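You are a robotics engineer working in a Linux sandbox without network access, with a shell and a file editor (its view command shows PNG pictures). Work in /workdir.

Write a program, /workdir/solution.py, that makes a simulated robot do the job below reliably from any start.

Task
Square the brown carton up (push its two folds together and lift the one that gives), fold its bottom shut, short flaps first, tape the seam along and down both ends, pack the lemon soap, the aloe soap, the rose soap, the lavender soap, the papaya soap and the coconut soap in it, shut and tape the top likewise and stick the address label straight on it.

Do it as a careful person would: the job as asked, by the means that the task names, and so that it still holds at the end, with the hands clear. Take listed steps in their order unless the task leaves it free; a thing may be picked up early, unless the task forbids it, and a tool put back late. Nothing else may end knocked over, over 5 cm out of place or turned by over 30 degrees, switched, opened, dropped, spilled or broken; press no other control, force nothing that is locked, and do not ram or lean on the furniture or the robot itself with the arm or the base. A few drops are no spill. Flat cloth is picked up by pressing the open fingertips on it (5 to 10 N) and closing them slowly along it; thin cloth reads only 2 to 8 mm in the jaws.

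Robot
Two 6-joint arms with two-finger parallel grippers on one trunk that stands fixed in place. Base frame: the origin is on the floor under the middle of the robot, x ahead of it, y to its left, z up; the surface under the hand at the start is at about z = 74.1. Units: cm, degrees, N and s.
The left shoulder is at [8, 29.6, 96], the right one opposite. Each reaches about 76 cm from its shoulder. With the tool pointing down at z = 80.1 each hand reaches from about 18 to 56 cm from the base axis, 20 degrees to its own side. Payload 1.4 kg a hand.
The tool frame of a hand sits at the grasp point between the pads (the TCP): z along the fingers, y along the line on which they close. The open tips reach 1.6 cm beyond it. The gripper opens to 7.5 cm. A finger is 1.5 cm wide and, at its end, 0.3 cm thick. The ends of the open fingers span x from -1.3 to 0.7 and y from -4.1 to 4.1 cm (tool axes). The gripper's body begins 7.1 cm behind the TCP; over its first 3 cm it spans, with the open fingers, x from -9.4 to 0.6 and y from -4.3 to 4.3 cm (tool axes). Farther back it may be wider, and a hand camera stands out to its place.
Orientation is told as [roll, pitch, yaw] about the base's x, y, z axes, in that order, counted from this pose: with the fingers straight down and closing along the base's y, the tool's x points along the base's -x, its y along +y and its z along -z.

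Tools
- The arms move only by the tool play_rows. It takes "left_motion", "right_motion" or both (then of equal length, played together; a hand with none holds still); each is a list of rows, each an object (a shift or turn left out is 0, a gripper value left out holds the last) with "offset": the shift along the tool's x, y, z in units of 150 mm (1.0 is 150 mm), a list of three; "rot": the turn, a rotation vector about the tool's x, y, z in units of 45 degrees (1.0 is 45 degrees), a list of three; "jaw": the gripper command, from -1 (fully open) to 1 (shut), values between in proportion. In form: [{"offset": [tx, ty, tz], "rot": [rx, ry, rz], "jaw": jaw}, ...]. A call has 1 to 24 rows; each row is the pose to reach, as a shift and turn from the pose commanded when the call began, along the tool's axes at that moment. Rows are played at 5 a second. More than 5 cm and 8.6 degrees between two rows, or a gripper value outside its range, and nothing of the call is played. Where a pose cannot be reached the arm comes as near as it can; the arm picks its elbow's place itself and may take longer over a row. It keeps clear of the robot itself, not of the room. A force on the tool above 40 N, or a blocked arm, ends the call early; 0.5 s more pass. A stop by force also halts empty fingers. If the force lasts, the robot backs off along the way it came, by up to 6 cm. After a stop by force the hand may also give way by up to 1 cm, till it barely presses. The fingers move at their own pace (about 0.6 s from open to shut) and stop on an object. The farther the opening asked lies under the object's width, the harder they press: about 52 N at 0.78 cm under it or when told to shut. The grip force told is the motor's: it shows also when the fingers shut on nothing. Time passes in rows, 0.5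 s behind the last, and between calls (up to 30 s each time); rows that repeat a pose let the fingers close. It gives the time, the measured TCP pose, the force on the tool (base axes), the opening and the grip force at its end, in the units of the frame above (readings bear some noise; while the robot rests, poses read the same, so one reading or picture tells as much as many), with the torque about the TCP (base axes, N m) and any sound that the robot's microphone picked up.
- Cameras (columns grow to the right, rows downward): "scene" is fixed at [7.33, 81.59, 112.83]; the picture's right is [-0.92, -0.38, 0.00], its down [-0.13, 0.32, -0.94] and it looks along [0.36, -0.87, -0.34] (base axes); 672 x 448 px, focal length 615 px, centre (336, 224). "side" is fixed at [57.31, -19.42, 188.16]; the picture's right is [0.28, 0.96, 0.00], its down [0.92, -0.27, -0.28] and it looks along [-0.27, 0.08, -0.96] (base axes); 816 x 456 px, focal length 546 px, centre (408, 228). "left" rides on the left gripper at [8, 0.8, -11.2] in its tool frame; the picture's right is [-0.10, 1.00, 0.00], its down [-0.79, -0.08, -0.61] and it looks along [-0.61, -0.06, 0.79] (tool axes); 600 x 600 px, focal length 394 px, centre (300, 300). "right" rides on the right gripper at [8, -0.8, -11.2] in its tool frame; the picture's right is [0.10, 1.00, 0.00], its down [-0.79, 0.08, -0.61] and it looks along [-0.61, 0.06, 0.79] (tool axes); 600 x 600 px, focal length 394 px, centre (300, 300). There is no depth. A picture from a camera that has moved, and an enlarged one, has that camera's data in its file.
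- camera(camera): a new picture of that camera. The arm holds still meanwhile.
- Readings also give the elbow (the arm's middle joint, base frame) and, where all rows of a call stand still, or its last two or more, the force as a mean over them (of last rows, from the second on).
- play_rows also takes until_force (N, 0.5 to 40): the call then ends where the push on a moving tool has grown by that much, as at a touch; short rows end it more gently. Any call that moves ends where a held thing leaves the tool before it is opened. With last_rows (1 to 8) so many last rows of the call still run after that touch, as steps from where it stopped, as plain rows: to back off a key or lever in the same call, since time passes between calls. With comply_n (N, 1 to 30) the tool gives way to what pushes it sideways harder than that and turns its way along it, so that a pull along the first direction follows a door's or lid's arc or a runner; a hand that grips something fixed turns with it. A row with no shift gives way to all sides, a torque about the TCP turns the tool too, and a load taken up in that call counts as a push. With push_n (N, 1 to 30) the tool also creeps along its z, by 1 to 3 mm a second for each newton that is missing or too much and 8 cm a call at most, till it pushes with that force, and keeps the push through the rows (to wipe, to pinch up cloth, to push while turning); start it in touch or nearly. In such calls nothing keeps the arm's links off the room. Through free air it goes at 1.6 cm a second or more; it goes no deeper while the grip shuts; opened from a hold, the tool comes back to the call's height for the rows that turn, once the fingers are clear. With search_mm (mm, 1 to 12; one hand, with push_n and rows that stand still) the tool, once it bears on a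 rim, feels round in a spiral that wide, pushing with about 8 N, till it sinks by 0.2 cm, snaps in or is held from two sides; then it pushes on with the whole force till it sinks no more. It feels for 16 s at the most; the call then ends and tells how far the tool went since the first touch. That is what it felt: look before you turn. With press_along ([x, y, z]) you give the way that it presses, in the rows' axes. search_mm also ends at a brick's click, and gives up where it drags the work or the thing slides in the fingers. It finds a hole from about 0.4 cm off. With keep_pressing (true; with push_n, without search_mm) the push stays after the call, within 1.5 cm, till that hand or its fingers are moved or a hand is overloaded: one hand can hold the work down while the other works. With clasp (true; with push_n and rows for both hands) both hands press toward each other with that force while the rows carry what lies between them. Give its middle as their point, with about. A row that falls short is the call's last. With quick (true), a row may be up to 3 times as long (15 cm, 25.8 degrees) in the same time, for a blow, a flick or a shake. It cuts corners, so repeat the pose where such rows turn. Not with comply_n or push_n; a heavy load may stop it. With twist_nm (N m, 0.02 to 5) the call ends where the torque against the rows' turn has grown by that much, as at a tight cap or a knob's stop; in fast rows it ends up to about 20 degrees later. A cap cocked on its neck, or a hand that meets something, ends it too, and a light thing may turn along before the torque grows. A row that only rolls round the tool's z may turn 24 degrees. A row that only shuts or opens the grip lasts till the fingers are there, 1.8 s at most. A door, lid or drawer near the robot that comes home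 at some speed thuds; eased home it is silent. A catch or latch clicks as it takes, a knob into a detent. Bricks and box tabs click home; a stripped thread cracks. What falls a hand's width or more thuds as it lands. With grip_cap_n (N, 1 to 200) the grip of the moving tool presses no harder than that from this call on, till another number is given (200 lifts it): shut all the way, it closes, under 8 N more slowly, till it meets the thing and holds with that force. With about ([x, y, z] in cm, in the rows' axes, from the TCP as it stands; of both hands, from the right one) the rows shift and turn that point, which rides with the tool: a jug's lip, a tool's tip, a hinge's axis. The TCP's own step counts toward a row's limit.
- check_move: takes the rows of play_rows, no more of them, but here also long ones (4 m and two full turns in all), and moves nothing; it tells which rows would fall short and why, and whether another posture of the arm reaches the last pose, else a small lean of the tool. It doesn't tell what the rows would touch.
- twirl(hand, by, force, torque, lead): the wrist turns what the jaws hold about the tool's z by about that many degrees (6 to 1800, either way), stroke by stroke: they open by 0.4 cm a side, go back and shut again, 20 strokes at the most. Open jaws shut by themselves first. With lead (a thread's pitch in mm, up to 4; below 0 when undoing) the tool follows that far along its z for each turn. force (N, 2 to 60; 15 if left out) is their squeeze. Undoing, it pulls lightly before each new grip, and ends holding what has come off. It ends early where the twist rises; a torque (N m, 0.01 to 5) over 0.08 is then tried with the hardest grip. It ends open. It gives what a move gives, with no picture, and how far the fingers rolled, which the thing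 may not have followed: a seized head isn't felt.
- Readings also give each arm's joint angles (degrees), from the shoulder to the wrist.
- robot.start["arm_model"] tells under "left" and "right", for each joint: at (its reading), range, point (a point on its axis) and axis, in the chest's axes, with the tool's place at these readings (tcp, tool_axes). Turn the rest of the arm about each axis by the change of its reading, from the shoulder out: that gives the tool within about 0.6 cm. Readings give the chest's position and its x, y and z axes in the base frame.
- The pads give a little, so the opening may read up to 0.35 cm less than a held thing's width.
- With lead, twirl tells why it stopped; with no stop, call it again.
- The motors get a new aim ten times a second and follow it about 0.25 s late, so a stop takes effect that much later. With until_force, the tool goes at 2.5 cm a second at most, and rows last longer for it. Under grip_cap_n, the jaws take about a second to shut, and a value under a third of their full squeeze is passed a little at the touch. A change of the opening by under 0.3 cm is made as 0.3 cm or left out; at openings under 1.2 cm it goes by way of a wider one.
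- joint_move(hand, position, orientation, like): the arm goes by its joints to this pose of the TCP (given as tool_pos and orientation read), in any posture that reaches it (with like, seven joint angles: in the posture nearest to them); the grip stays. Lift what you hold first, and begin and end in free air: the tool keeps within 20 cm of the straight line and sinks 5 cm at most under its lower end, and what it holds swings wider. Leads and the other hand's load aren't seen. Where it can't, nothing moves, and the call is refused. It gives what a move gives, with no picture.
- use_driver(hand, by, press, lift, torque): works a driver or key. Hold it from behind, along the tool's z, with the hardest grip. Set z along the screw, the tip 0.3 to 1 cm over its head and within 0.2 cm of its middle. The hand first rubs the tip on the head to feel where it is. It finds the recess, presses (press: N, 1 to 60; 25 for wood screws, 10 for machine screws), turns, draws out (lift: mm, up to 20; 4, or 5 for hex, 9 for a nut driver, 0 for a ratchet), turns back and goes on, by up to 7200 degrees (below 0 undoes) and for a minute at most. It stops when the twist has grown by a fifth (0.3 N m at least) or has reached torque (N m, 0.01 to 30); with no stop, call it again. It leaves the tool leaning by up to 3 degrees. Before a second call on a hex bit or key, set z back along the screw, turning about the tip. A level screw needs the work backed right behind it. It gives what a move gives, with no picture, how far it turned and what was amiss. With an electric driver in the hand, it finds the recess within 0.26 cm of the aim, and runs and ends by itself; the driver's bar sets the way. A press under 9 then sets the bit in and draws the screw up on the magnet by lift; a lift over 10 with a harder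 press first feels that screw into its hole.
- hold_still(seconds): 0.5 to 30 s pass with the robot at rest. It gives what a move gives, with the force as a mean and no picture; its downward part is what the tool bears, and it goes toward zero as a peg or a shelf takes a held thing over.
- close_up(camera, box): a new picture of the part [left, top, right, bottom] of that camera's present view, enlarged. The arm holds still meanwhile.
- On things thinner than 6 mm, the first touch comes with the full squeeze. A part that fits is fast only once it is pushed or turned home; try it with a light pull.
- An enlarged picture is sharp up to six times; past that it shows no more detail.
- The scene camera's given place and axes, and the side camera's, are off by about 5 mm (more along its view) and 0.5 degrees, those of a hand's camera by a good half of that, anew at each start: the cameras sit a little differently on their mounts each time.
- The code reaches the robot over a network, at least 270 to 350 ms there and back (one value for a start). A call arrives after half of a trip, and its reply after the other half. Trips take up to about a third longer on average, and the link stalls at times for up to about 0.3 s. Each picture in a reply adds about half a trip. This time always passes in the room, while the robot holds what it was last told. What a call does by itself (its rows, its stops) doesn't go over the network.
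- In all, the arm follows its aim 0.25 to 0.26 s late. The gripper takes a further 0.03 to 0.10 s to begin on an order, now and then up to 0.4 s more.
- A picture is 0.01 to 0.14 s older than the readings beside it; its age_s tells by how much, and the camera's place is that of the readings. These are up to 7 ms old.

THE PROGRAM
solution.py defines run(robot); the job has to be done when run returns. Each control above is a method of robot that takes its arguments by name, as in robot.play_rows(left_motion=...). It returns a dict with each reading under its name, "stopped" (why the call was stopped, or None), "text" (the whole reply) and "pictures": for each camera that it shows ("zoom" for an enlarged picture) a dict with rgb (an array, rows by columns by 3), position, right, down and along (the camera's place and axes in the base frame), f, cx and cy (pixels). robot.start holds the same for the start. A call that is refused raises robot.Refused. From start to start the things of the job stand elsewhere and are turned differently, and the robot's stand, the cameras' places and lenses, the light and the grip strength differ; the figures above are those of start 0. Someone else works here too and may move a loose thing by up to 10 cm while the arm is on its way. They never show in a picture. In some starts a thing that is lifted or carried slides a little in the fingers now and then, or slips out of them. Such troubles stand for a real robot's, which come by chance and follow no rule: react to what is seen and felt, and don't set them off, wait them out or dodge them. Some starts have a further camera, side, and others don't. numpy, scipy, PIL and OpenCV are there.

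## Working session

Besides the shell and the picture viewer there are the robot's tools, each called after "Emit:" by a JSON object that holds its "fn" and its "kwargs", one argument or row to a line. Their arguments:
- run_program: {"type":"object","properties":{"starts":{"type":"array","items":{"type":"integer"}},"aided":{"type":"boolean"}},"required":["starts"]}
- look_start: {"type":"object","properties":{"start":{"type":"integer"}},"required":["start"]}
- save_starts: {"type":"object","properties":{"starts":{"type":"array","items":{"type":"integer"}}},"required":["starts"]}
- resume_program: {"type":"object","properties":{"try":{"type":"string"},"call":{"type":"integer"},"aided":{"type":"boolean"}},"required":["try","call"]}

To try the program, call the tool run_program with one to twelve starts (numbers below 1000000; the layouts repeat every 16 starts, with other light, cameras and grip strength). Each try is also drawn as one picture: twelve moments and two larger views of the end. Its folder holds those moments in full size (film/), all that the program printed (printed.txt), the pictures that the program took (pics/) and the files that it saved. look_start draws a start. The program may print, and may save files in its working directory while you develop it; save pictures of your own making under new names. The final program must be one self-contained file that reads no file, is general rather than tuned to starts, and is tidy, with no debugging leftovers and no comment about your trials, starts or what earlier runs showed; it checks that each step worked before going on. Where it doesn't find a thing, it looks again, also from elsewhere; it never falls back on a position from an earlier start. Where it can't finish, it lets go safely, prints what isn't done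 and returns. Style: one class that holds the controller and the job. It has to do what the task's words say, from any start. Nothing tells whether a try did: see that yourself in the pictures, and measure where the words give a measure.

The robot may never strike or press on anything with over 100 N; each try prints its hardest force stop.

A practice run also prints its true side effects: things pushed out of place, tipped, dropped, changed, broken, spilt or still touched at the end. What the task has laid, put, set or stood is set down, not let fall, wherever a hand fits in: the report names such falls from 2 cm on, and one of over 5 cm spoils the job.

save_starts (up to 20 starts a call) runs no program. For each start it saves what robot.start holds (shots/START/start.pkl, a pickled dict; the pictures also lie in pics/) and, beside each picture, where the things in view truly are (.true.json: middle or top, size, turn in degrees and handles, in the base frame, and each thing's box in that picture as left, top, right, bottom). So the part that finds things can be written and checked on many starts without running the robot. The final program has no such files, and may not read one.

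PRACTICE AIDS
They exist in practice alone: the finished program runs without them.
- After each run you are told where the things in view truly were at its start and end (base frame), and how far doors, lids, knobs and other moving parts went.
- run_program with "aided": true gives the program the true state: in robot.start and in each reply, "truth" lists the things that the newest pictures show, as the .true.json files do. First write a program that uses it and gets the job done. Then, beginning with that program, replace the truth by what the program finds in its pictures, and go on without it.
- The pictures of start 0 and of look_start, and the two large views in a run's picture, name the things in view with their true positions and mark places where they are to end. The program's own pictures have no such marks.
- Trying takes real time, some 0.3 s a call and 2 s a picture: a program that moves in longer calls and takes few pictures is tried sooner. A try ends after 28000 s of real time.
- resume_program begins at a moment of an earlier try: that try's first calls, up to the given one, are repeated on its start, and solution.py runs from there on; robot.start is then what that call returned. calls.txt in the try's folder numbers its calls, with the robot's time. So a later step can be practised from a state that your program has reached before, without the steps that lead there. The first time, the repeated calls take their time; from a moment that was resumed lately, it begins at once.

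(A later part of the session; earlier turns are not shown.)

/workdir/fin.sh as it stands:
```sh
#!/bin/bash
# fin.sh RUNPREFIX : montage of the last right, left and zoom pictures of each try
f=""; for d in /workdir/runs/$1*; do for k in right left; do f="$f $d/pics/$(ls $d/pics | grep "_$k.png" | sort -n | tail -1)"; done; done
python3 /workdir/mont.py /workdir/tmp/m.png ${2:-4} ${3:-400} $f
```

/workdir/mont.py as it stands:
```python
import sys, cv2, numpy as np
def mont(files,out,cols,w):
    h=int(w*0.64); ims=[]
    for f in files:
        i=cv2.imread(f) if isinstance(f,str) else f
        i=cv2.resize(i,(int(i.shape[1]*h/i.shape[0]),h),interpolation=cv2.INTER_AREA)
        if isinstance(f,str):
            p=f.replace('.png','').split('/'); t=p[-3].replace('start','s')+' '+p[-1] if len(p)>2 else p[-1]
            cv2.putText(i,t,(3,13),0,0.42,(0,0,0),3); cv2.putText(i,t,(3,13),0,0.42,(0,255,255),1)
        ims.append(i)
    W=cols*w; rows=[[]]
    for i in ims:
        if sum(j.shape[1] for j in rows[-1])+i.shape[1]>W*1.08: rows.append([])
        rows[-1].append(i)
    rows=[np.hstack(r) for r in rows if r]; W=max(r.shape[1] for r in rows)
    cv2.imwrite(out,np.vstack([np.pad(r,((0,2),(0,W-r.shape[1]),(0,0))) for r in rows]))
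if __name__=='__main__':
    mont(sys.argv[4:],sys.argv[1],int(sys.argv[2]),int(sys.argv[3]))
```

Emit:
{"fn": "run_program", "kwargs": {
  "starts": [134,135,136,137,138,139,140,141]
}}

```text
start 134: the program ran to its end; ended at 2026 s after 951 calls; force stops 0; side effects: none; picture: runs/097_start134/film.png
truly, at the start (base frame, cm): brown carton middle [42.0, -5.1, 75.4], turned -78.0 degrees; lemon soap middle [45.6, 21.0, 77.9], turned 19.0 degrees; brown carton inside top [37.7, -6.1, 83.6], turned -78.0 degrees; aloe soap middle [54.0, 23.9, 77.9], turned 19.0 degrees; rose soap middle [42.4, 30.3, 77.9], turned 19.0 degrees; lavender soap middle [50.8, 33.2, 77.9], turned 19.0 degrees; papaya soap middle [39.2, 39.6, 77.9], turned 19.0 degrees; coconut soap middle [47.6, 42.5, 77.9], turned 19.0 degrees; address label middle [51.4, -56.1, 83.9], turned -80.0 degrees; brown carton left bottom flap middle [32.9, -4.0, 76.1], turned to 0.0 degrees (shut 90.0, open 0.0); brown carton front bottom flap middle [33.1, -7.1, 75.4], turned to 0.0 degrees (shut 90.0, open 0.0); brown carton left wall middle [41.4, -2.2, 76.1], turned to 2.0 degrees (shut 90.0, open 0.0); soap board middle [46.8, 31.2, 75.8], turned 19.0 degrees; brown carton back bottom flap middle [36.5, -22.7, 76.4], turned to 0.0 degrees (shut 90.0, open 0.0); brown carton left top flap middle [50.0, -0.4, 76.1], turned to 0.0 degrees (shut 90.0, open 0.0); brown carton right bottom flap middle [37.5, -25.6, 75.7], turned to -0.0 degrees (shut 90.0, open 0.0)
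truly, at the end (base frame, cm): brown carton middle [48.2, -2.7, 80.5], turned -47.0 degrees; lemon soap middle [48.5, -10.2, 77.5], turned 42.0 degrees; brown carton inside top [42.3, -8.2, 76.0], turned -47.0 degrees; aloe soap middle [43.8, -14.6, 77.5], turned 40.0 degrees; rose soap middle [42.9, -4.7, 77.4], turned -139.0 degrees; lavender soap middle [38.0, -8.4, 77.5], turned 40.0 degrees; papaya soap middle [46.6, -7.5, 80.5], turned -137.0 degrees; coconut soap middle [41.5, -11.5, 80.5], turned -138.0 degrees; address label middle [39.3, -11.2, 85.7], turned 42.0 degrees; brown carton back top flap middle [39.3, -11.1, 85.5], turned to 90.2 degrees (shut 90.0, open 0.0); brown carton back wall middle [36.3, -13.9, 80.5], turned to 90.3 degrees (shut 90.0, open 0.0); brown carton right top flap middle [47.1, -13.5, 85.2], turned to 90.0 degrees (shut 90.0, open 0.0); soap board middle [46.8, 31.2, 75.8], turned 19.0 degrees; red tape gun middle [46.4, -43.0, 79.2], turned 10.0 degrees; brown carton right wall middle [49.9, -16.5, 80.5], turned to 89.7 degrees (shut 90.0, open 0.0); brown carton left top flap middle [37.4, -3.0, 85.2], turned to 90.0 degrees (shut 90.0, open 0.0)
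truly, parts that move: brown carton left bottom flap turns from 90 (shut) to 0 (open) degrees: 0 at the start, -0.9 to 156.5 on the way, 89.7 at the end; brown carton front bottom flap turns from 90 (shut) to 0 (open) degrees: 0 at the start, -1.2 to 90.5 on the way, 90 at the end; brown carton left wall turns from 90 (shut) to 0 (open) degrees: 2 at the start, 2 to 135 on the way, 89.7 at the end; brown carton back bottom flap turns from 90 (shut) to 0 (open) degrees: 0 at the start, -9.2 to 90.4 on the way, 90 at the end; brown carton left top flap turns from 90 (shut) to 0 (open) degrees: 0 at the start, -0.4 to 138.4 on the way, 90 at the end; brown carton right bottom flap turns from 90 (shut) to 0 (open) degrees: -0 at the start, -2.1 to 155.8 on the way, 89.7 at the end; brown carton front top flap turns from 90 (shut) to 0 (open) degrees: 0 at the start, 0 to 90.3 on the way, 90.2 at the end; brown carton back wall turns from 90 (shut) to 0 (open) degrees: 178 at the start, 45 to 178 on the way, 90.3 at the end
pack: the fingers missed the lavender

start 135: the program ran to its end; ended at 1989 s after 960 calls; force stops 0; side effects: none; picture: runs/097_start135/film.png
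truly, at the start (base frame, cm): brown carton middle [42.4, -3.9, 74.3], turned -97.0 degrees; lemon soap middle [41.0, 38.6, 76.8], turned -97.0 degrees; brown carton inside top [38.0, -3.4, 82.5], turned -97.0 degrees; aloe soap middle [40.0, 30.1, 76.8], turned -97.0 degrees; rose soap middle [50.7, 37.5, 76.8], turned -97.0 degrees; lavender soap middle [49.6, 28.9, 76.8], turned -97.0 degrees; papaya soap middle [60.3, 36.3, 76.8], turned -97.0 degrees; coconut soap middle [59.3, 27.7, 76.8], turned -97.0 degrees; address label middle [49.3, -54.3, 82.7], turned -85.0 degrees; brown carton front bottom flap middle [33.3, -2.8, 74.3], turned to 0.0 degrees (shut 90.0, open 0.0); brown carton left bottom flap middle [34.1, 0.1, 75.0], turned to 0.0 degrees (shut 90.0, open 0.0); brown carton back bottom flap middle [31.3, -18.7, 75.3], turned to 0.0 degrees (shut 90.0, open 0.0); brown carton left wall middle [42.8, -0.9, 75.0], turned to 2.0 degrees (shut 90.0, open 0.0); brown carton back wall middle [40.4, -19.8, 75.3], turned to 178.0 degrees (shut 90.0, open 0.0); brown carton left top flap middle [51.4, -2.0, 75.0], turned to 0.0 degrees (shut 90.0, open 0.0); soap board middle [49.6, 33.2, 74.7], turned -97.0 degrees
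truly, at the end (base frame, cm): brown carton middle [47.9, -3.0, 79.4], turned -47.0 degrees; lemon soap middle [48.4, -10.6, 76.4], turned -143.0 degrees; brown carton inside top [41.9, -8.6, 74.9], turned -47.0 degrees; aloe soap middle [44.2, -14.9, 76.4], turned -140.0 degrees; rose soap middle [42.3, -5.2, 76.3], turned -138.0 degrees; lavender soap middle [38.7, -10.1, 76.3], turned -136.0 degrees; papaya soap middle [46.2, -7.6, 79.5], turned -137.0 degrees; coconut soap middle [42.1, -11.8, 79.6], turned -140.0 degrees; address label middle [38.9, -10.8, 84.6], turned 44.0 degrees; brown carton back top flap middle [38.8, -11.3, 84.4], turned to 90.2 degrees (shut 90.0, open 0.0); brown carton back wall middle [35.8, -14.0, 79.4], turned to 89.5 degrees (shut 90.0, open 0.0); brown carton right top flap middle [46.7, -13.7, 84.0], turned to 89.9 degrees (shut 90.0, open 0.0); red tape gun middle [46.1, -40.7, 78.1], turned 4.0 degrees; soap board middle [49.6, 33.2, 74.7], turned -97.0 degrees; brown carton right wall middle [49.5, -16.7, 79.4], turned to 90.5 degrees (shut 90.0, open 0.0); brown carton left top flap middle [36.9, -3.3, 83.6], turned to 96.7 degrees (shut 90.0, open 0.0)
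truly, parts that move: brown carton front bottom flap turns from 90 (shut) to 0 (open) degrees: 0 at the start, 0 to 90.4 on the way, 90 at the end; brown carton left bottom flap turns from 90 (shut) to 0 (open) degrees: 0 at the start, -1.4 to 159.2 on the way, 89.7 at the end; brown carton back bottom flap turns from 90 (shut) to 0 (open) degrees: 0 at the start, -12.2 to 90.3 on the way, 90 at the end; brown carton left wall turns from 90 (shut) to 0 (open) degrees: 2 at the start, 2 to 135 on the way, 90.5 at the end; brown carton back wall turns from 90 (shut) to 0 (open) degrees: 178 at the start, 45 to 178 on the way, 89.5 at the end; brown carton left top flap turns from 90 (shut) to 0 (open) degrees: 0 at the start, -0.6 to 158.8 on the way, 96.7 at the end; brown carton front top flap turns from 90 (shut) to 0 (open) degrees: 0 at the start, 0 to 90.3 on the way, 90.2 at the end; brown carton back top flap turns from 90 (shut) to 0 (open) degrees: 0 at the start, -1.8 to 90.3 on the way, 90.2 at the end
pack: the fingers don't get down round the lemon

start 136: the program ran to its end; ended at 2149 s after 1029 calls; force stops 0; side effects: none; picture: runs/097_start136/film.png
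truly, at the start (base frame, cm): brown carton middle [44.8, 3.8, 73.8], turned -92.0 degrees; lemon soap middle [54.9, 39.3, 76.1], turned -79.0 degrees; brown carton inside top [40.3, 3.9, 81.9], turned -92.0 degrees; aloe soap middle [56.7, 30.8, 76.1], turned -79.0 degrees; rose soap middle [64.6, 41.3, 76.1], turned -79.0 degrees; lavender soap middle [66.4, 32.8, 76.1], turned -79.0 degrees; papaya soap middle [74.3, 43.2, 76.1], turned -79.0 degrees; coconut soap middle [76.1, 34.7, 76.1], turned -79.0 degrees; address label middle [47.0, -47.2, 82.2], turned -92.0 degrees; brown carton back bottom flap middle [35.1, -11.9, 74.7], turned to 0.0 degrees (shut 90.0, open 0.0); brown carton front bottom flap middle [35.7, 4.1, 73.8], turned to 0.0 degrees (shut 90.0, open 0.0); brown carton left bottom flap middle [36.2, 7.1, 74.4], turned to 0.0 degrees (shut 90.0, open 0.0); brown carton back wall middle [44.2, -12.2, 74.7], turned to 178.0 degrees (shut 90.0, open 0.0); brown carton left wall middle [44.9, 6.8, 74.4], turned to 2.0 degrees (shut 90.0, open 0.0); brown carton back top flap middle [53.4, -12.5, 74.7], turned to 0.0 degrees (shut 90.0, open 0.0); brown carton front top flap middle [53.9, 3.5, 73.8], turned to 0.0 degrees (shut 90.0, open 0.0)
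truly, at the end (base frame, cm): brown carton middle [47.6, -3.5, 78.8], turned -47.0 degrees; lemon soap middle [48.1, -10.8, 75.7], turned -139.0 degrees; aloe soap middle [43.1, -15.2, 75.7], turned -141.0 degrees; rose soap middle [41.9, -5.2, 75.7], turned -137.0 degrees; lavender soap middle [37.2, -9.2, 75.7], turned -141.0 degrees; papaya soap middle [45.8, -7.6, 78.5], turned -139.0 degrees; coconut soap middle [40.5, -12.1, 78.5], turned -137.0 degrees; address label middle [38.0, -10.8, 84.1], turned 44.0 degrees; brown carton back top flap middle [38.6, -11.8, 83.9], turned to 90.2 degrees (shut 90.0, open 0.0); brown carton back wall middle [35.6, -14.6, 78.8], turned to 90.0 degrees (shut 90.0, open 0.0); brown carton right top flap middle [46.5, -14.2, 83.5], turned to 89.9 degrees (shut 90.0, open 0.0); red tape gun middle [46.1, -33.5, 77.6], turned -2.0 degrees; packing tool board middle [45.8, -40.8, 74.1], turned -92.0 degrees; brown carton right wall middle [49.2, -17.2, 78.8], turned to 90.0 degrees (shut 90.0, open 0.0); brown carton left top flap middle [36.8, -3.8, 83.5], turned to 90.0 degrees (shut 90.0, open 0.0); label feeder middle [49.6, -47.3, 78.4], turned -92.0 degrees
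truly, parts that move: brown carton back bottom flap turns from 90 (shut) to 0 (open) degrees: 0 at the start, -14.8 to 90.4 on the way, 90 at the end; brown carton front bottom flap turns from 90 (shut) to 0 (open) degrees: 0 at the start, -0.2 to 90.4 on the way, 90 at the end; brown carton left bottom flap turns from 90 (shut) to 0 (open) degrees: 0 at the start, -1.4 to 155.2 on the way, 89.7 at the end; brown carton back wall turns from 90 (shut) to 0 (open) degrees: 178 at the start, 45 to 178 on the way, 90 at the end; brown carton left wall turns from 90 (shut) to 0 (open) degrees: 2 at the start, 2 to 135 on the way, 90 at the end; brown carton back top flap turns from 90 (shut) to 0 (open) degrees: 0 at the start, -0.9 to 90.3 on the way, 90.2 at the end; brown carton front top flap turns from 90 (shut) to 0 (open) degrees: 0 at the start, -1.2 to 90.3 on the way, 90.2 at the end; brown carton left top flap turns from 90 (shut) to 0 (open) degrees: 0 at the start, -0.7 to 140.7 on the way, 90 at the end

start 137: the program ran to its end; ended at 2121 s after 970 calls; force stops 0; side effects: none; picture: runs/097_start137/film.png
truly, at the start (base frame, cm): brown carton middle [39.3, -3.3, 74.2], turned -87.0 degrees; lemon soap middle [47.9, 20.5, 76.7], turned 42.0 degrees; brown carton inside top [34.9, -3.5, 82.4], turned -87.0 degrees; aloe soap middle [54.1, 26.2, 76.7], turned 42.0 degrees; rose soap middle [40.7, 28.4, 76.7], turned 42.0 degrees; lavender soap middle [46.9, 34.0, 76.7], turned 42.0 degrees; papaya soap middle [33.5, 36.3, 76.7], turned 42.0 degrees; coconut soap middle [39.7, 41.9, 76.7], turned 42.0 degrees; address label middle [46.0, -53.9, 82.6], turned -87.0 degrees; brown carton left bottom flap middle [30.4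, -0.7, 74.9], turned to 0.0 degrees (shut 90.0, open 0.0); brown carton front bottom flap middle [30.2, -3.7, 74.2], turned to 0.0 degrees (shut 90.0, open 0.0); soap board middle [44.2, 30.8, 74.6], turned 42.0 degrees; brown carton left wall middle [39.2, -0.2, 74.9], turned to 2.0 degrees (shut 90.0, open 0.0); brown carton back bottom flap middle [31.1, -19.7, 75.2], turned to 0.0 degrees (shut 90.0, open 0.0); brown carton left top flap middle [47.9, 0.2, 74.9], turned to 0.0 degrees (shut 90.0, open 0.0); brown carton front top flap middle [48.4, -2.8, 74.2], turned to 0.0 degrees (shut 90.0, open 0.0)
truly, at the end (base frame, cm): brown carton middle [47.0, -2.9, 79.3], turned -47.0 degrees; lemon soap middle [47.5, -10.6, 76.2], turned 43.0 degrees; brown carton inside top [41.0, -8.5, 74.8], turned -47.0 degrees; aloe soap middle [43.1, -14.8, 76.2], turned 42.0 degrees; rose soap middle [41.9, -4.6, 76.2], turned 45.0 degrees; lavender soap middle [37.0, -8.4, 76.2], turned 43.0 degrees; papaya soap middle [45.6, -7.9, 79.2], turned 41.0 degrees; coconut soap middle [40.9, -12.6, 79.2], turned 42.0 degrees; address label middle [38.3, -11.0, 84.5], turned 44.0 degrees; brown carton back top flap middle [38.0, -11.4, 84.3], turned to 90.2 degrees (shut 90.0, open 0.0); brown carton back wall middle [35.1, -14.1, 79.3], turned to 90.3 degrees (shut 90.0, open 0.0); red tape gun middle [42.7, -40.1, 78.0], turned 3.0 degrees; brown carton right top flap middle [45.9, -13.7, 83.9], turned to 90.0 degrees (shut 90.0, open 0.0); soap board middle [44.2, 30.8, 74.6], turned 42.0 degrees; brown carton right wall middle [48.7, -16.7, 79.3], turned to 89.7 degrees (shut 90.0, open 0.0); brown carton left top flap middle [36.2, -3.3, 83.9], turned to 90.0 degrees (shut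 90.0, open 0.0)
truly, parts that move: brown carton left bottom flap turns from 90 (shut) to 0 (open) degrees: 0 at the start, -1.4 to 162.6 on the way, 89.7 at the end; brown carton front bottom flap turns from 90 (shut) to 0 (open) degrees: 0 at the start, 0 to 90.7 on the way, 90 at the end; brown carton left wall turns from 90 (shut) to 0 (open) degrees: 2 at the start, 2 to 135 on the way, 89.7 at the end; brown carton back bottom flap turns from 90 (shut) to 0 (open) degrees: 0 at the start, -14.6 to 90.5 on the way, 90 at the end; brown carton left top flap turns from 90 (shut) to 0 (open) degrees: 0 at the start, -1 to 139 on the way, 90 at the end; brown carton front top flap turns from 90 (shut) to 0 (open) degrees: 0 at the start, -0.6 to 90.3 on the way, 90.2 at the end; brown carton back wall turns from 90 (shut) to 0 (open) degrees: 178 at the start, 45 to 178 on the way, 90.3 at the end; brown carton right bottom flap turns from 90 (shut) to 0 (open) degrees: -0 at the start, -1.8 to 149.8 on the way, 89.7 at the end
pack: the fingers missed the rose

start 138: the program ran to its end; ended at 2049 s after 959 calls; force stops 0; side effects: none; picture: runs/097_start138/film.png
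truly, at the start (base frame, cm): brown carton middle [40.1, 2.7, 75.4], turned -107.0 degrees; lemon soap middle [30.9, 36.9, 77.8], turned -105.0 degrees; brown carton inside top [35.8, 4.0, 83.5], turned -107.0 degrees; aloe soap middle [28.6, 28.0, 77.8], turned -105.0 degrees; rose soap middle [40.9, 34.3, 77.8], turned -105.0 degrees; lavender soap middle [38.6, 25.4, 77.8], turned -105.0 degrees; papaya soap middle [51.0, 31.7, 77.8], turned -105.0 degrees; coconut soap middle [48.6, 22.8, 77.8], turned -105.0 degrees; address label middle [39.8, -53.0, 83.8], turned -95.0 degrees; brown carton back bottom flap middle [26.5, -9.8, 76.3], turned to 0.0 degrees (shut 90.0, open 0.0); brown carton right bottom flap middle [26.0, -12.8, 75.6], turned to -0.0 degrees (shut 90.0, open 0.0); soap board middle [39.2, 30.0, 75.7], turned -105.0 degrees; brown carton back wall middle [35.3, -12.6, 76.3], turned to 178.0 degrees (shut 90.0, open 0.0); brown carton front bottom flap middle [31.3, 5.4, 75.4], turned to 0.0 degrees (shut 90.0, open 0.0); brown carton left bottom flap middle [32.6, 8.2, 76.0], turned to 0.0 degrees (shut 90.0, open 0.0); brown carton left wall middle [41.0, 5.5, 76.0], turned to 2.0 degrees (shut 90.0, open 0.0)
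truly, at the end (base frame, cm): brown carton middle [48.0, -3.0, 80.4], turned -46.0 degrees; lemon soap middle [48.6, -11.0, 77.4], turned -141.0 degrees; aloe soap middle [44.3, -14.7, 77.4], turned -136.0 degrees; lavender soap middle [38.3, -8.7, 77.4], turned -136.0 degrees; papaya soap middle [46.8, -8.4, 80.5], turned -137.0 degrees; coconut soap middle [41.9, -12.4, 80.5], turned -139.0 degrees; address label middle [39.1, -10.8, 85.7], turned 43.0 degrees; red tape gun middle [39.2, -39.1, 79.2], turned -5.0 degrees; soap board middle [39.2, 30.0, 75.7], turned -105.0 degrees; brown carton back top flap middle [39.1, -11.5, 85.5], turned to 90.2 degrees (shut 90.0, open 0.0); brown carton back wall middle [36.2, -14.3, 80.4], turned to 90.2 degrees (shut 90.0, open 0.0); brown carton right top flap middle [47.0, -13.8, 85.1], turned to 89.9 degrees (shut 90.0, open 0.0); packing tool board middle [38.9, -46.5, 75.7], turned -95.0 degrees; brown carton right wall middle [49.8, -16.7, 80.4], turned to 89.8 degrees (shut 90.0, open 0.0); label feeder middle [42.4, -53.3, 80.0], turned -95.0 degrees; brown carton left top flap middle [37.2, -3.5, 85.1], turned to 89.9 degrees (shut 90.0, open 0.0)
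truly, parts that move: brown carton back bottom flap turns from 90 (shut) to 0 (open) degrees: 0 at the start, -11.7 to 90.4 on the way, 90 at the end; brown carton right bottom flap turns from 90 (shut) to 0 (open) degrees: -0 at the start, -1.3 to 151.7 on the way, 89.7 at the end; brown carton back wall turns from 90 (shut) to 0 (open) degrees: 178 at the start, 45 to 178 on the way, 90.2 at the end; brown carton front bottom flap turns from 90 (shut) to 0 (open) degrees: 0 at the start, 0 to 90.5 on the way, 90 at the end; brown carton left bottom flap turns from 90 (shut) to 0 (open) degrees: 0 at the start, 0 to 154.6 on the way, 89.7 at the end; brown carton left wall turns from 90 (shut) to 0 (open) degrees: 2 at the start, 2 to 135 on the way, 89.8 at the end; brown carton left top flap turns from 90 (shut) to 0 (open) degrees: 0 at the start, -0.6 to 137.9 on the way, 89.9 at the end; brown carton back top flap turns from 90 (shut) to 0 (open) degrees: 0 at the start, -0.5 to 90.3 on the way, 90.2 at the end
pack: stopped in row 1 (left hand): the held thing left the tool; the commanded pose is now the measured one

start 139: the program ran to its end; ended at 2014 s after 948 calls; force stops 0; side effects: none; picture: runs/097_start139/film.png
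truly, at the start (base frame, cm): brown carton middle [36.6, -11.3, 75.4], turned -96.0 degrees; lemon soap middle [47.1, 11.0, 77.7], turned 7.0 degrees; brown carton inside top [32.1, -10.9, 83.6], turned -96.0 degrees; aloe soap middle [55.5, 12.0, 77.7], turned 7.0 degrees; rose soap middle [46.0, 20.9, 77.7], turned 7.0 degrees; lavender soap middle [54.4, 21.8, 77.7], turned 7.0 degrees; papaya soap middle [44.9, 30.7, 77.7], turned 7.0 degrees; coconut soap middle [53.2, 31.7, 77.7], turned 7.0 degrees; address label middle [35.5, -62.4, 83.8], turned -96.0 degrees; brown carton left bottom flap middle [28.2, -7.4, 76.1], turned to 0.0 degrees (shut 90.0, open 0.0); brown carton front bottom flap middle [27.5, -10.4, 75.4], turned to 0.0 degrees (shut 90.0, open 0.0); brown carton left wall middle [36.9, -8.3, 76.1], turned to 2.0 degrees (shut 90.0, open 0.0); brown carton back bottom flap middle [25.9, -26.3, 76.3], turned to 0.0 degrees (shut 90.0, open 0.0); brown carton back wall middle [35.0, -27.2, 76.3], turned to 178.0 degrees (shut 90.0, open 0.0); brown carton left top flap middle [45.6, -9.2, 76.1], turned to 0.0 degrees (shut 90.0, open 0.0); brown carton front top flap middle [45.7, -12.2, 75.4], turned to 0.0 degrees (shut 90.0, open 0.0)
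truly, at the end (base frame, cm): brown carton middle [46.4, -3.7, 80.5], turned -47.0 degrees; lemon soap middle [47.4, -12.2, 77.3], turned 43.0 degrees; aloe soap middle [43.0, -16.3, 77.3], turned 42.0 degrees; rose soap middle [42.2, -7.1, 77.2], turned 44.0 degrees; lavender soap middle [38.2, -10.8, 77.2], turned -136.0 degrees; papaya soap middle [44.6, -9.4, 80.1], turned -137.0 degrees; coconut soap middle [40.3, -13.4, 80.1], turned -135.0 degrees; address label middle [37.4, -11.9, 85.7], turned 44.0 degrees; brown carton back top flap middle [37.4, -12.0, 85.5], turned to 90.2 degrees (shut 90.0, open 0.0); brown carton back wall middle [34.4, -14.8, 80.5], turned to 90.2 degrees (shut 90.0, open 0.0); red tape gun middle [34.7, -48.2, 79.2], turned -5.0 degrees; brown carton right top flap middle [45.2, -14.5, 85.1], turned to 90.0 degrees (shut 90.0, open 0.0); brown carton right wall middle [48.0, -17.5, 80.5], turned to 89.8 degrees (shut 90.0, open 0.0); brown carton left top flap middle [35.5, -4.0, 84.8], turned to 94.9 degrees (shut 90.0, open 0.0); brown carton front top flap middle [43.4, -6.4, 85.5], turned to 90.2 degrees (shut 90.0, open 0.0); brown carton back bottom flap middle [37.4, -12.0, 75.4], turned to 90.0 degrees (shut 90.0, open 0.0)
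truly, parts that move: brown carton left bottom flap turns from 90 (shut) to 0 (open) degrees: 0 at the start, -0.7 to 158.8 on the way, 89.7 at the end; brown carton front bottom flap turns from 90 (shut) to 0 (open) degrees: 0 at the start, 0 to 90.6 on the way, 90 at the end; brown carton left wall turns from 90 (shut) to 0 (open) degrees: 2 at the start, 2 to 135 on the way, 89.8 at the end; brown carton back bottom flap turns from 90 (shut) to 0 (open) degrees: 0 at the start, -13.5 to 90.6 on the way, 90 at the end; brown carton back wall turns from 90 (shut) to 0 (open) degrees: 178 at the start, 45 to 178 on the way, 90.2 at the end; brown carton left top flap turns from 90 (shut) to 0 (open) degrees: 0 at the start, -1.4 to 165.3 on the way, 94.9 at the end; brown carton front top flap turns from 90 (shut) to 0 (open) degrees: 0 at the start, 0 to 90.3 on the way, 90.2 at the end; brown carton right bottom flap turns from 90 (shut) to 0 (open) degrees: -0 at the start, -1.3 to 157 on the way, 89.7 at the end

start 140: the program ran to its end; ended at 1972 s after 931 calls; force stops 0; side effects: none; picture: runs/097_start140/film.png
truly, at the start (base frame, cm): brown carton middle [36.4, 8.6, 75.2], turned -91.0 degrees; lemon soap middle [29.6, 29.0, 77.5], turned -9.0 degrees; brown carton inside top [31.9, 8.7, 83.4], turned -91.0 degrees; aloe soap middle [39.1, 27.4, 77.5], turned -9.0 degrees; rose soap middle [31.4, 39.8, 77.5], turned -9.0 degrees; lavender soap middle [40.8, 38.3, 77.5], turned -9.0 degrees; papaya soap middle [33.2, 50.7, 77.5], turned -9.0 degrees; coconut soap middle [42.6, 49.1, 77.5], turned -9.0 degrees; address label middle [39.2, -42.4, 83.7], turned -91.0 degrees; brown carton front bottom flap middle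 [27.3, 8.8, 75.2], turned to 0.0 degrees (shut 90.0, open 0.0); brown carton left bottom flap middle [27.7, 11.8, 75.9], turned to 0.0 degrees (shut 90.0, open 0.0); brown carton back bottom flap middle [26.9, -7.2, 76.2], turned to 0.0 degrees (shut 90.0, open 0.0); brown carton left wall middle [36.5, 11.6, 75.9], turned to 2.0 degrees (shut 90.0, open 0.0); brown carton back wall middle [36.0, -7.4, 76.2], turned to 178.0 degrees (shut 90.0, open 0.0); soap board middle [36.0, 38.4, 75.6], turned -9.0 degrees; brown carton front top flap middle [45.5, 8.4, 75.2], turned to 0.0 degrees (shut 90.0, open 0.0)
truly, at the end (base frame, cm): brown carton middle [45.5, 0.8, 80.3], turned -46.0 degrees; lemon soap middle [46.0, -6.6, 77.2], turned 42.0 degrees; brown carton inside top [39.6, -4.9, 75.8], turned -46.0 degrees; aloe soap middle [41.5, -11.0, 77.2], turned 41.0 degrees; rose soap middle [40.0, -0.9, 77.2], turned -138.0 degrees; lavender soap middle [35.8, -5.2, 77.2], turned -138.0 degrees; papaya soap middle [43.7, -4.2, 80.1], turned -138.0 degrees; coconut soap middle [39.2, -8.7, 80.1], turned -139.0 degrees; address label middle [37.1, -7.9, 85.6], turned 44.0 degrees; red tape gun middle [37.6, -28.5, 79.1], turned 0.0 degrees; label feeder middle [41.8, -42.4, 79.9], turned -91.0 degrees; packing tool board middle [37.8, -35.9, 75.6], turned -91.0 degrees; soap board middle [36.0, 38.4, 75.6], turned -9.0 degrees; brown carton back top flap middle [36.6, -7.8, 85.4], turned to 90.2 degrees (shut 90.0, open 0.0); brown carton back wall middle [33.7, -10.6, 80.3], turned to 90.1 degrees (shut 90.0, open 0.0); brown carton right top flap middle [44.6, -10.0, 85.0], turned to 89.9 degrees (shut 90.0, open 0.0)
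truly, parts that move: brown carton front bottom flap turns from 90 (shut) to 0 (open) degrees: 0 at the start, -0.4 to 90.4 on the way, 90 at the end; brown carton left bottom flap turns from 90 (shut) to 0 (open) degrees: 0 at the start, -0.6 to 156.3 on the way, 89.7 at the end; brown carton back bottom flap turns from 90 (shut) to 0 (open) degrees: 0 at the start, -18.9 to 90.5 on the way, 90 at the end; brown carton left wall turns from 90 (shut) to 0 (open) degrees: 2 at the start, 2 to 135 on the way, 89.9 at the end; brown carton back wall turns from 90 (shut) to 0 (open) degrees: 178 at the start, 45 to 178 on the way, 90.1 at the end; brown carton front top flap turns from 90 (shut) to 0 (open) degrees: 0 at the start, -1.5 to 90.3 on the way, 90.2 at the end; brown carton back top flap turns from 90 (shut) to 0 (open) degrees: 0 at the start, -1.4 to 90.3 on the way, 90.2 at the end; brown carton left top flap turns from 90 (shut) to 0 (open) degrees: 0 at the start, -0.9 to 140 on the way, 89.9 at the end

start 141: the program ran to its end; ended at 2002 s after 937 calls; force stops 0; side effects: none; picture: runs/097_start141/film.png
truly, at the start (base frame, cm): brown carton middle [40.9, 5.7, 74.8], turned -88.0 degrees; lemon soap middle [32.9, 26.7, 77.3], turned 8.0 degrees; brown carton inside top [36.4, 5.5, 83.0], turned -88.0 degrees; aloe soap middle [41.2, 27.9, 77.3], turned 8.0 degrees; rose soap middle [31.5, 37.0, 77.3], turned 8.0 degrees; lavender soap middle [39.8, 38.2, 77.3], turned 8.0 degrees; papaya soap middle [30.0, 47.3, 77.3], turned 8.0 degrees; coconut soap middle [38.3, 48.5, 77.3], turned 8.0 degrees; address label middle [46.5, -45.1, 83.3], turned -88.0 degrees; brown carton front bottom flap middle [31.8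, 5.4, 74.8], turned to 0.0 degrees (shut 90.0, open 0.0); brown carton left bottom flap middle [32.1, 8.4, 75.5], turned to 0.0 degrees (shut 90.0, open 0.0); brown carton back bottom flap middle [32.3, -10.6, 75.8], turned to 0.0 degrees (shut 90.0, open 0.0); soap board middle [35.7, 37.0, 75.2], turned 8.0 degrees; brown carton right bottom flap middle [32.8, -13.6, 75.1], turned to -0.0 degrees (shut 90.0, open 0.0); brown carton left wall middle [40.8, 8.7, 75.5], turned to 2.0 degrees (shut 90.0, open 0.0); brown carton back wall middle [41.4, -10.3, 75.8], turned to 178.0 degrees (shut 90.0, open 0.0)
truly, at the end (base frame, cm): brown carton middle [46.5, -1.9, 79.9], turned -46.0 degrees; lemon soap middle [47.7, -10.5, 76.9], turned 43.0 degrees; brown carton inside top [40.6, -7.6, 75.4], turned -46.0 degrees; aloe soap middle [42.5, -13.6, 76.9], turned 43.0 degrees; rose soap middle [42.7, -5.1, 76.7], turned -136.0 degrees; lavender soap middle [36.2, -7.9, 76.9], turned 41.0 degrees; papaya soap middle [44.9, -7.3, 79.9], turned -136.0 degrees; coconut soap middle [40.6, -11.5, 79.9], turned -137.0 degrees; address label middle [38.0, -10.4, 85.1], turned 43.0 degrees; soap board middle [35.7, 37.0, 75.2], turned 8.0 degrees; brown carton back top flap middle [37.7, -10.5, 84.9], turned to 90.2 degrees (shut 90.0, open 0.0); red tape gun middle [44.5, -31.2, 78.6], turned 2.0 degrees; brown carton back wall middle [34.7, -13.3, 79.9], turned to 90.2 degrees (shut 90.0, open 0.0); brown carton right top flap middle [45.6, -12.8, 84.6], turned to 89.9 degrees (shut 90.0, open 0.0); packing tool board middle [44.8, -38.7, 75.2], turned -88.0 degrees; label feeder middle [49.1, -45.0, 79.5], turned -88.0 degrees
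truly, parts that move: brown carton front bottom flap turns from 90 (shut) to 0 (open) degrees: 0 at the start, 0 to 90.6 on the way, 90 at the end; brown carton left bottom flap turns from 90 (shut) to 0 (open) degrees: 0 at the start, -1.3 to 159 on the way, 89.7 at the end; brown carton back bottom flap turns from 90 (shut) to 0 (open) degrees: 0 at the start, -25.7 to 90.4 on the way, 90 at the end; brown carton right bottom flap turns from 90 (shut) to 0 (open) degrees: -0 at the start, -1.9 to 153 on the way, 89.7 at the end; brown carton left wall turns from 90 (shut) to 0 (open) degrees: 2 at the start, 2 to 135 on the way, 89.8 at the end; brown carton back wall turns from 90 (shut) to 0 (open) degrees: 178 at the start, 45 to 178 on the way, 90.2 at the end; brown carton left top flap turns from 90 (shut) to 0 (open) degrees: 0 at the start, -2.4 to 138.2 on the way, 90 at the end; brown carton front top flap turns from 90 (shut) to 0 (open) degrees: 0 at the start, -0.1 to 90.3 on the way, 90.2 at the end
stand_up: the carton has moved
```

```bash
cd /workdir && ./fin.sh 097 4 380 && cp tmp/m.png tmp/m1.png && python3 tmp/rw.py 097 && for d in runs/097*; do echo $d; cat $d/printed.txt; done; ls runs/097_start134
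```

```text
runs/097_start134
pack: the fingers missed the lavender
runs/097_start135
pack: the fingers don't get down round the lemon
runs/097_start136
runs/097_start137
pack: the fingers missed the rose
runs/097_start138
pack: stopped in row 1 (left hand): the held thing left the tool; the commanded pose is now the measured one
runs/097_start139
runs/097_start140
runs/097_start141
stand_up: the carton has moved
calls.txt
film
film.png
pics
printed.txt
solution.py
```

View /workdir/tmp/m1.png

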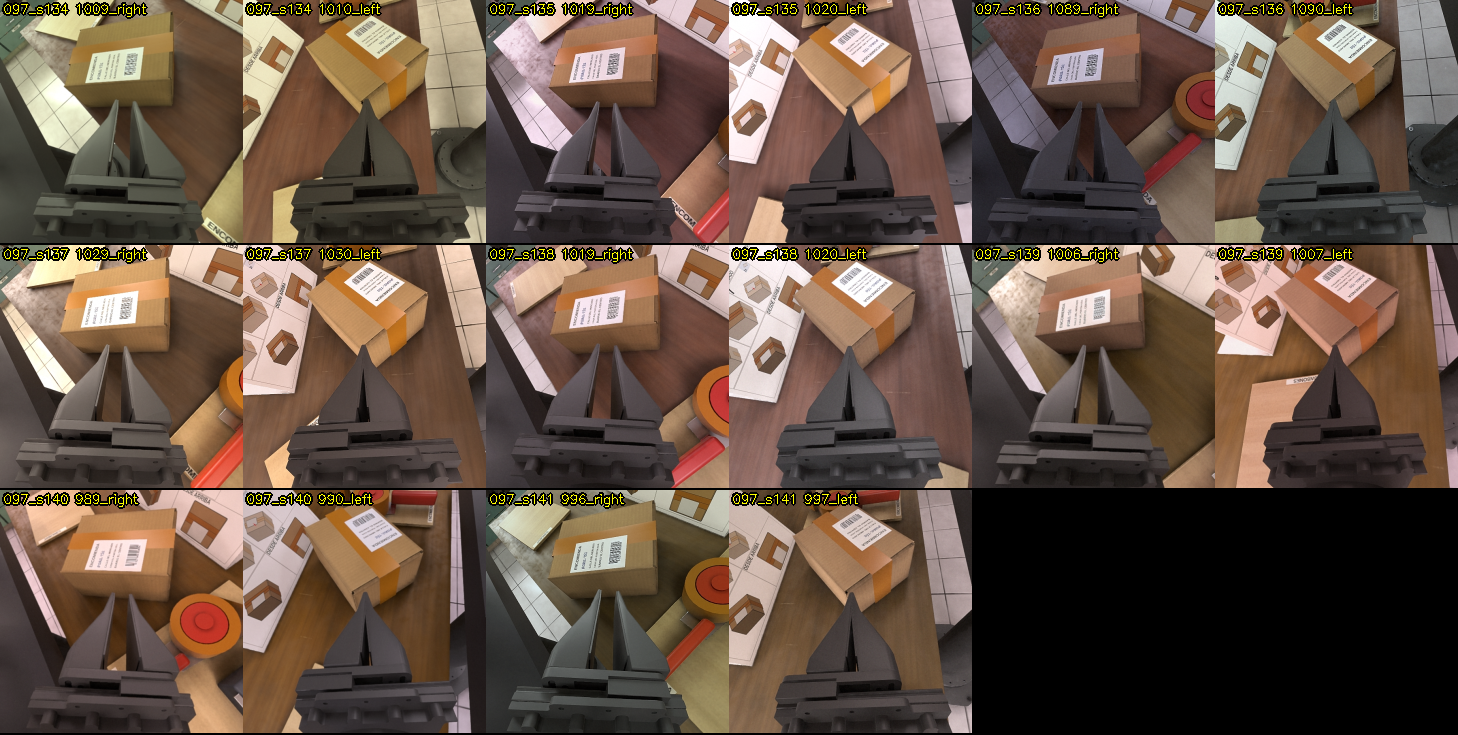

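View /workdir/tmp/m.png

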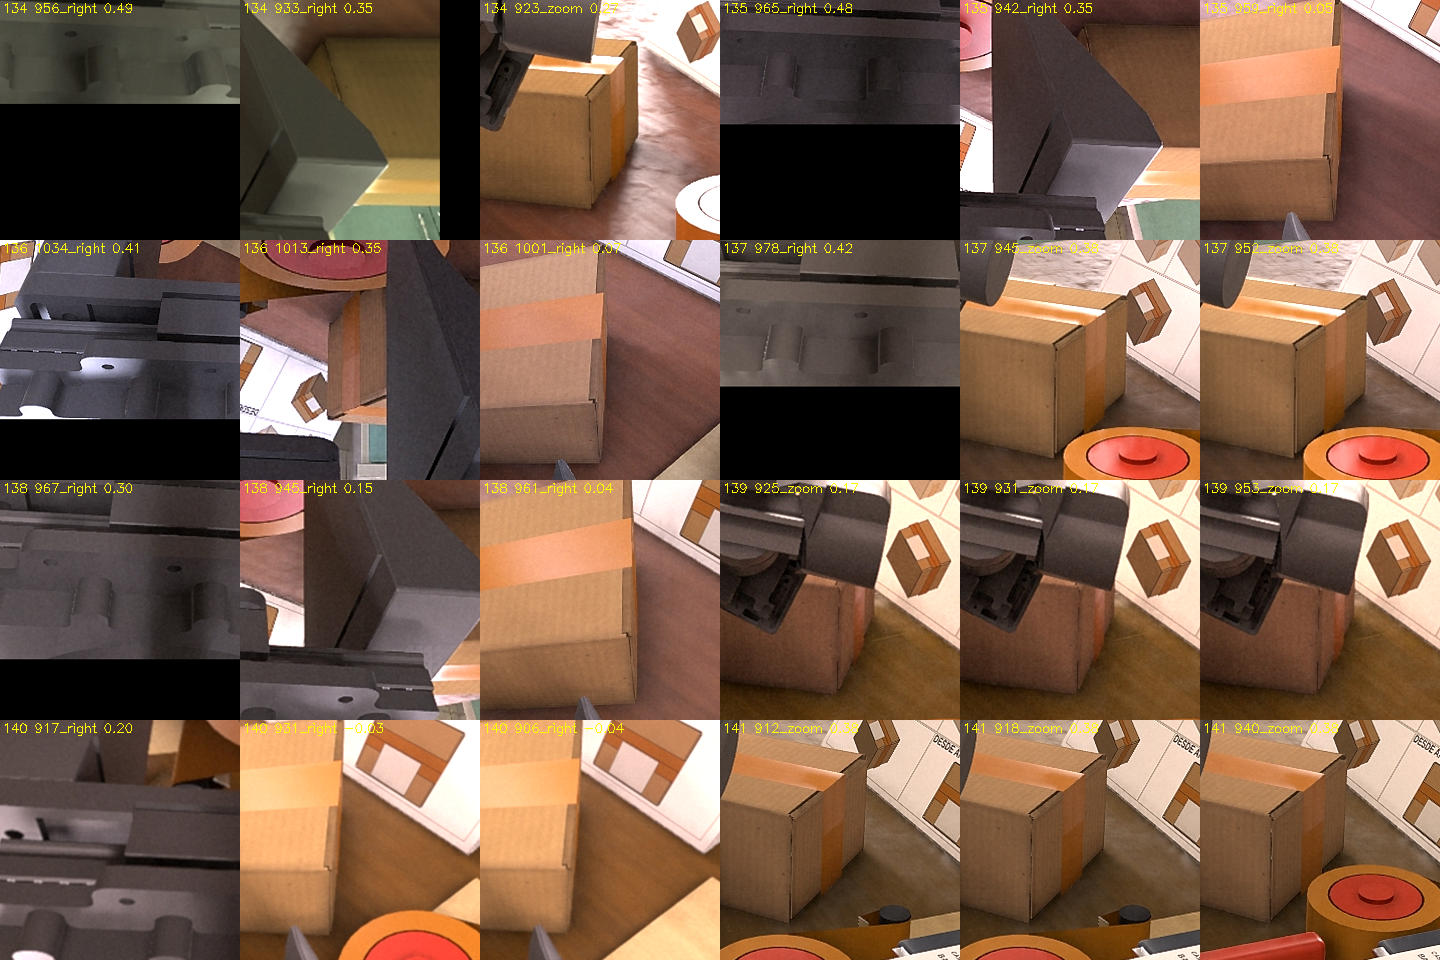

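```bash
cd /workdir && ls runs/097_start138/film; grep -n "left the tool" runs/097_start138/calls.txt | cut -c1-300; head -5 runs/097_start138/calls.txt | cut -c1-300; python3 -c "
import cv2
for s in (135,138,140):
    print(cv2.imread(f'runs/097_start{s}/film.png').shape)"
```

```text
00_0s.png
01_50s.png
02_126s.png
03_188s.png
04_305s.png
05_478s.png
06_732s.png
07_951s.png
08_1176s.png
09_1377s.png
10_1705s.png
11_2049s.png
1 1.4 s joint_move
2 2.9 s play_rows
3 3.9 s joint_move
4 7.2 s play_rows
5 7.5 s camera
(1000, 1280, 3)
(1000, 1280, 3)
(1000, 1280, 3)
```

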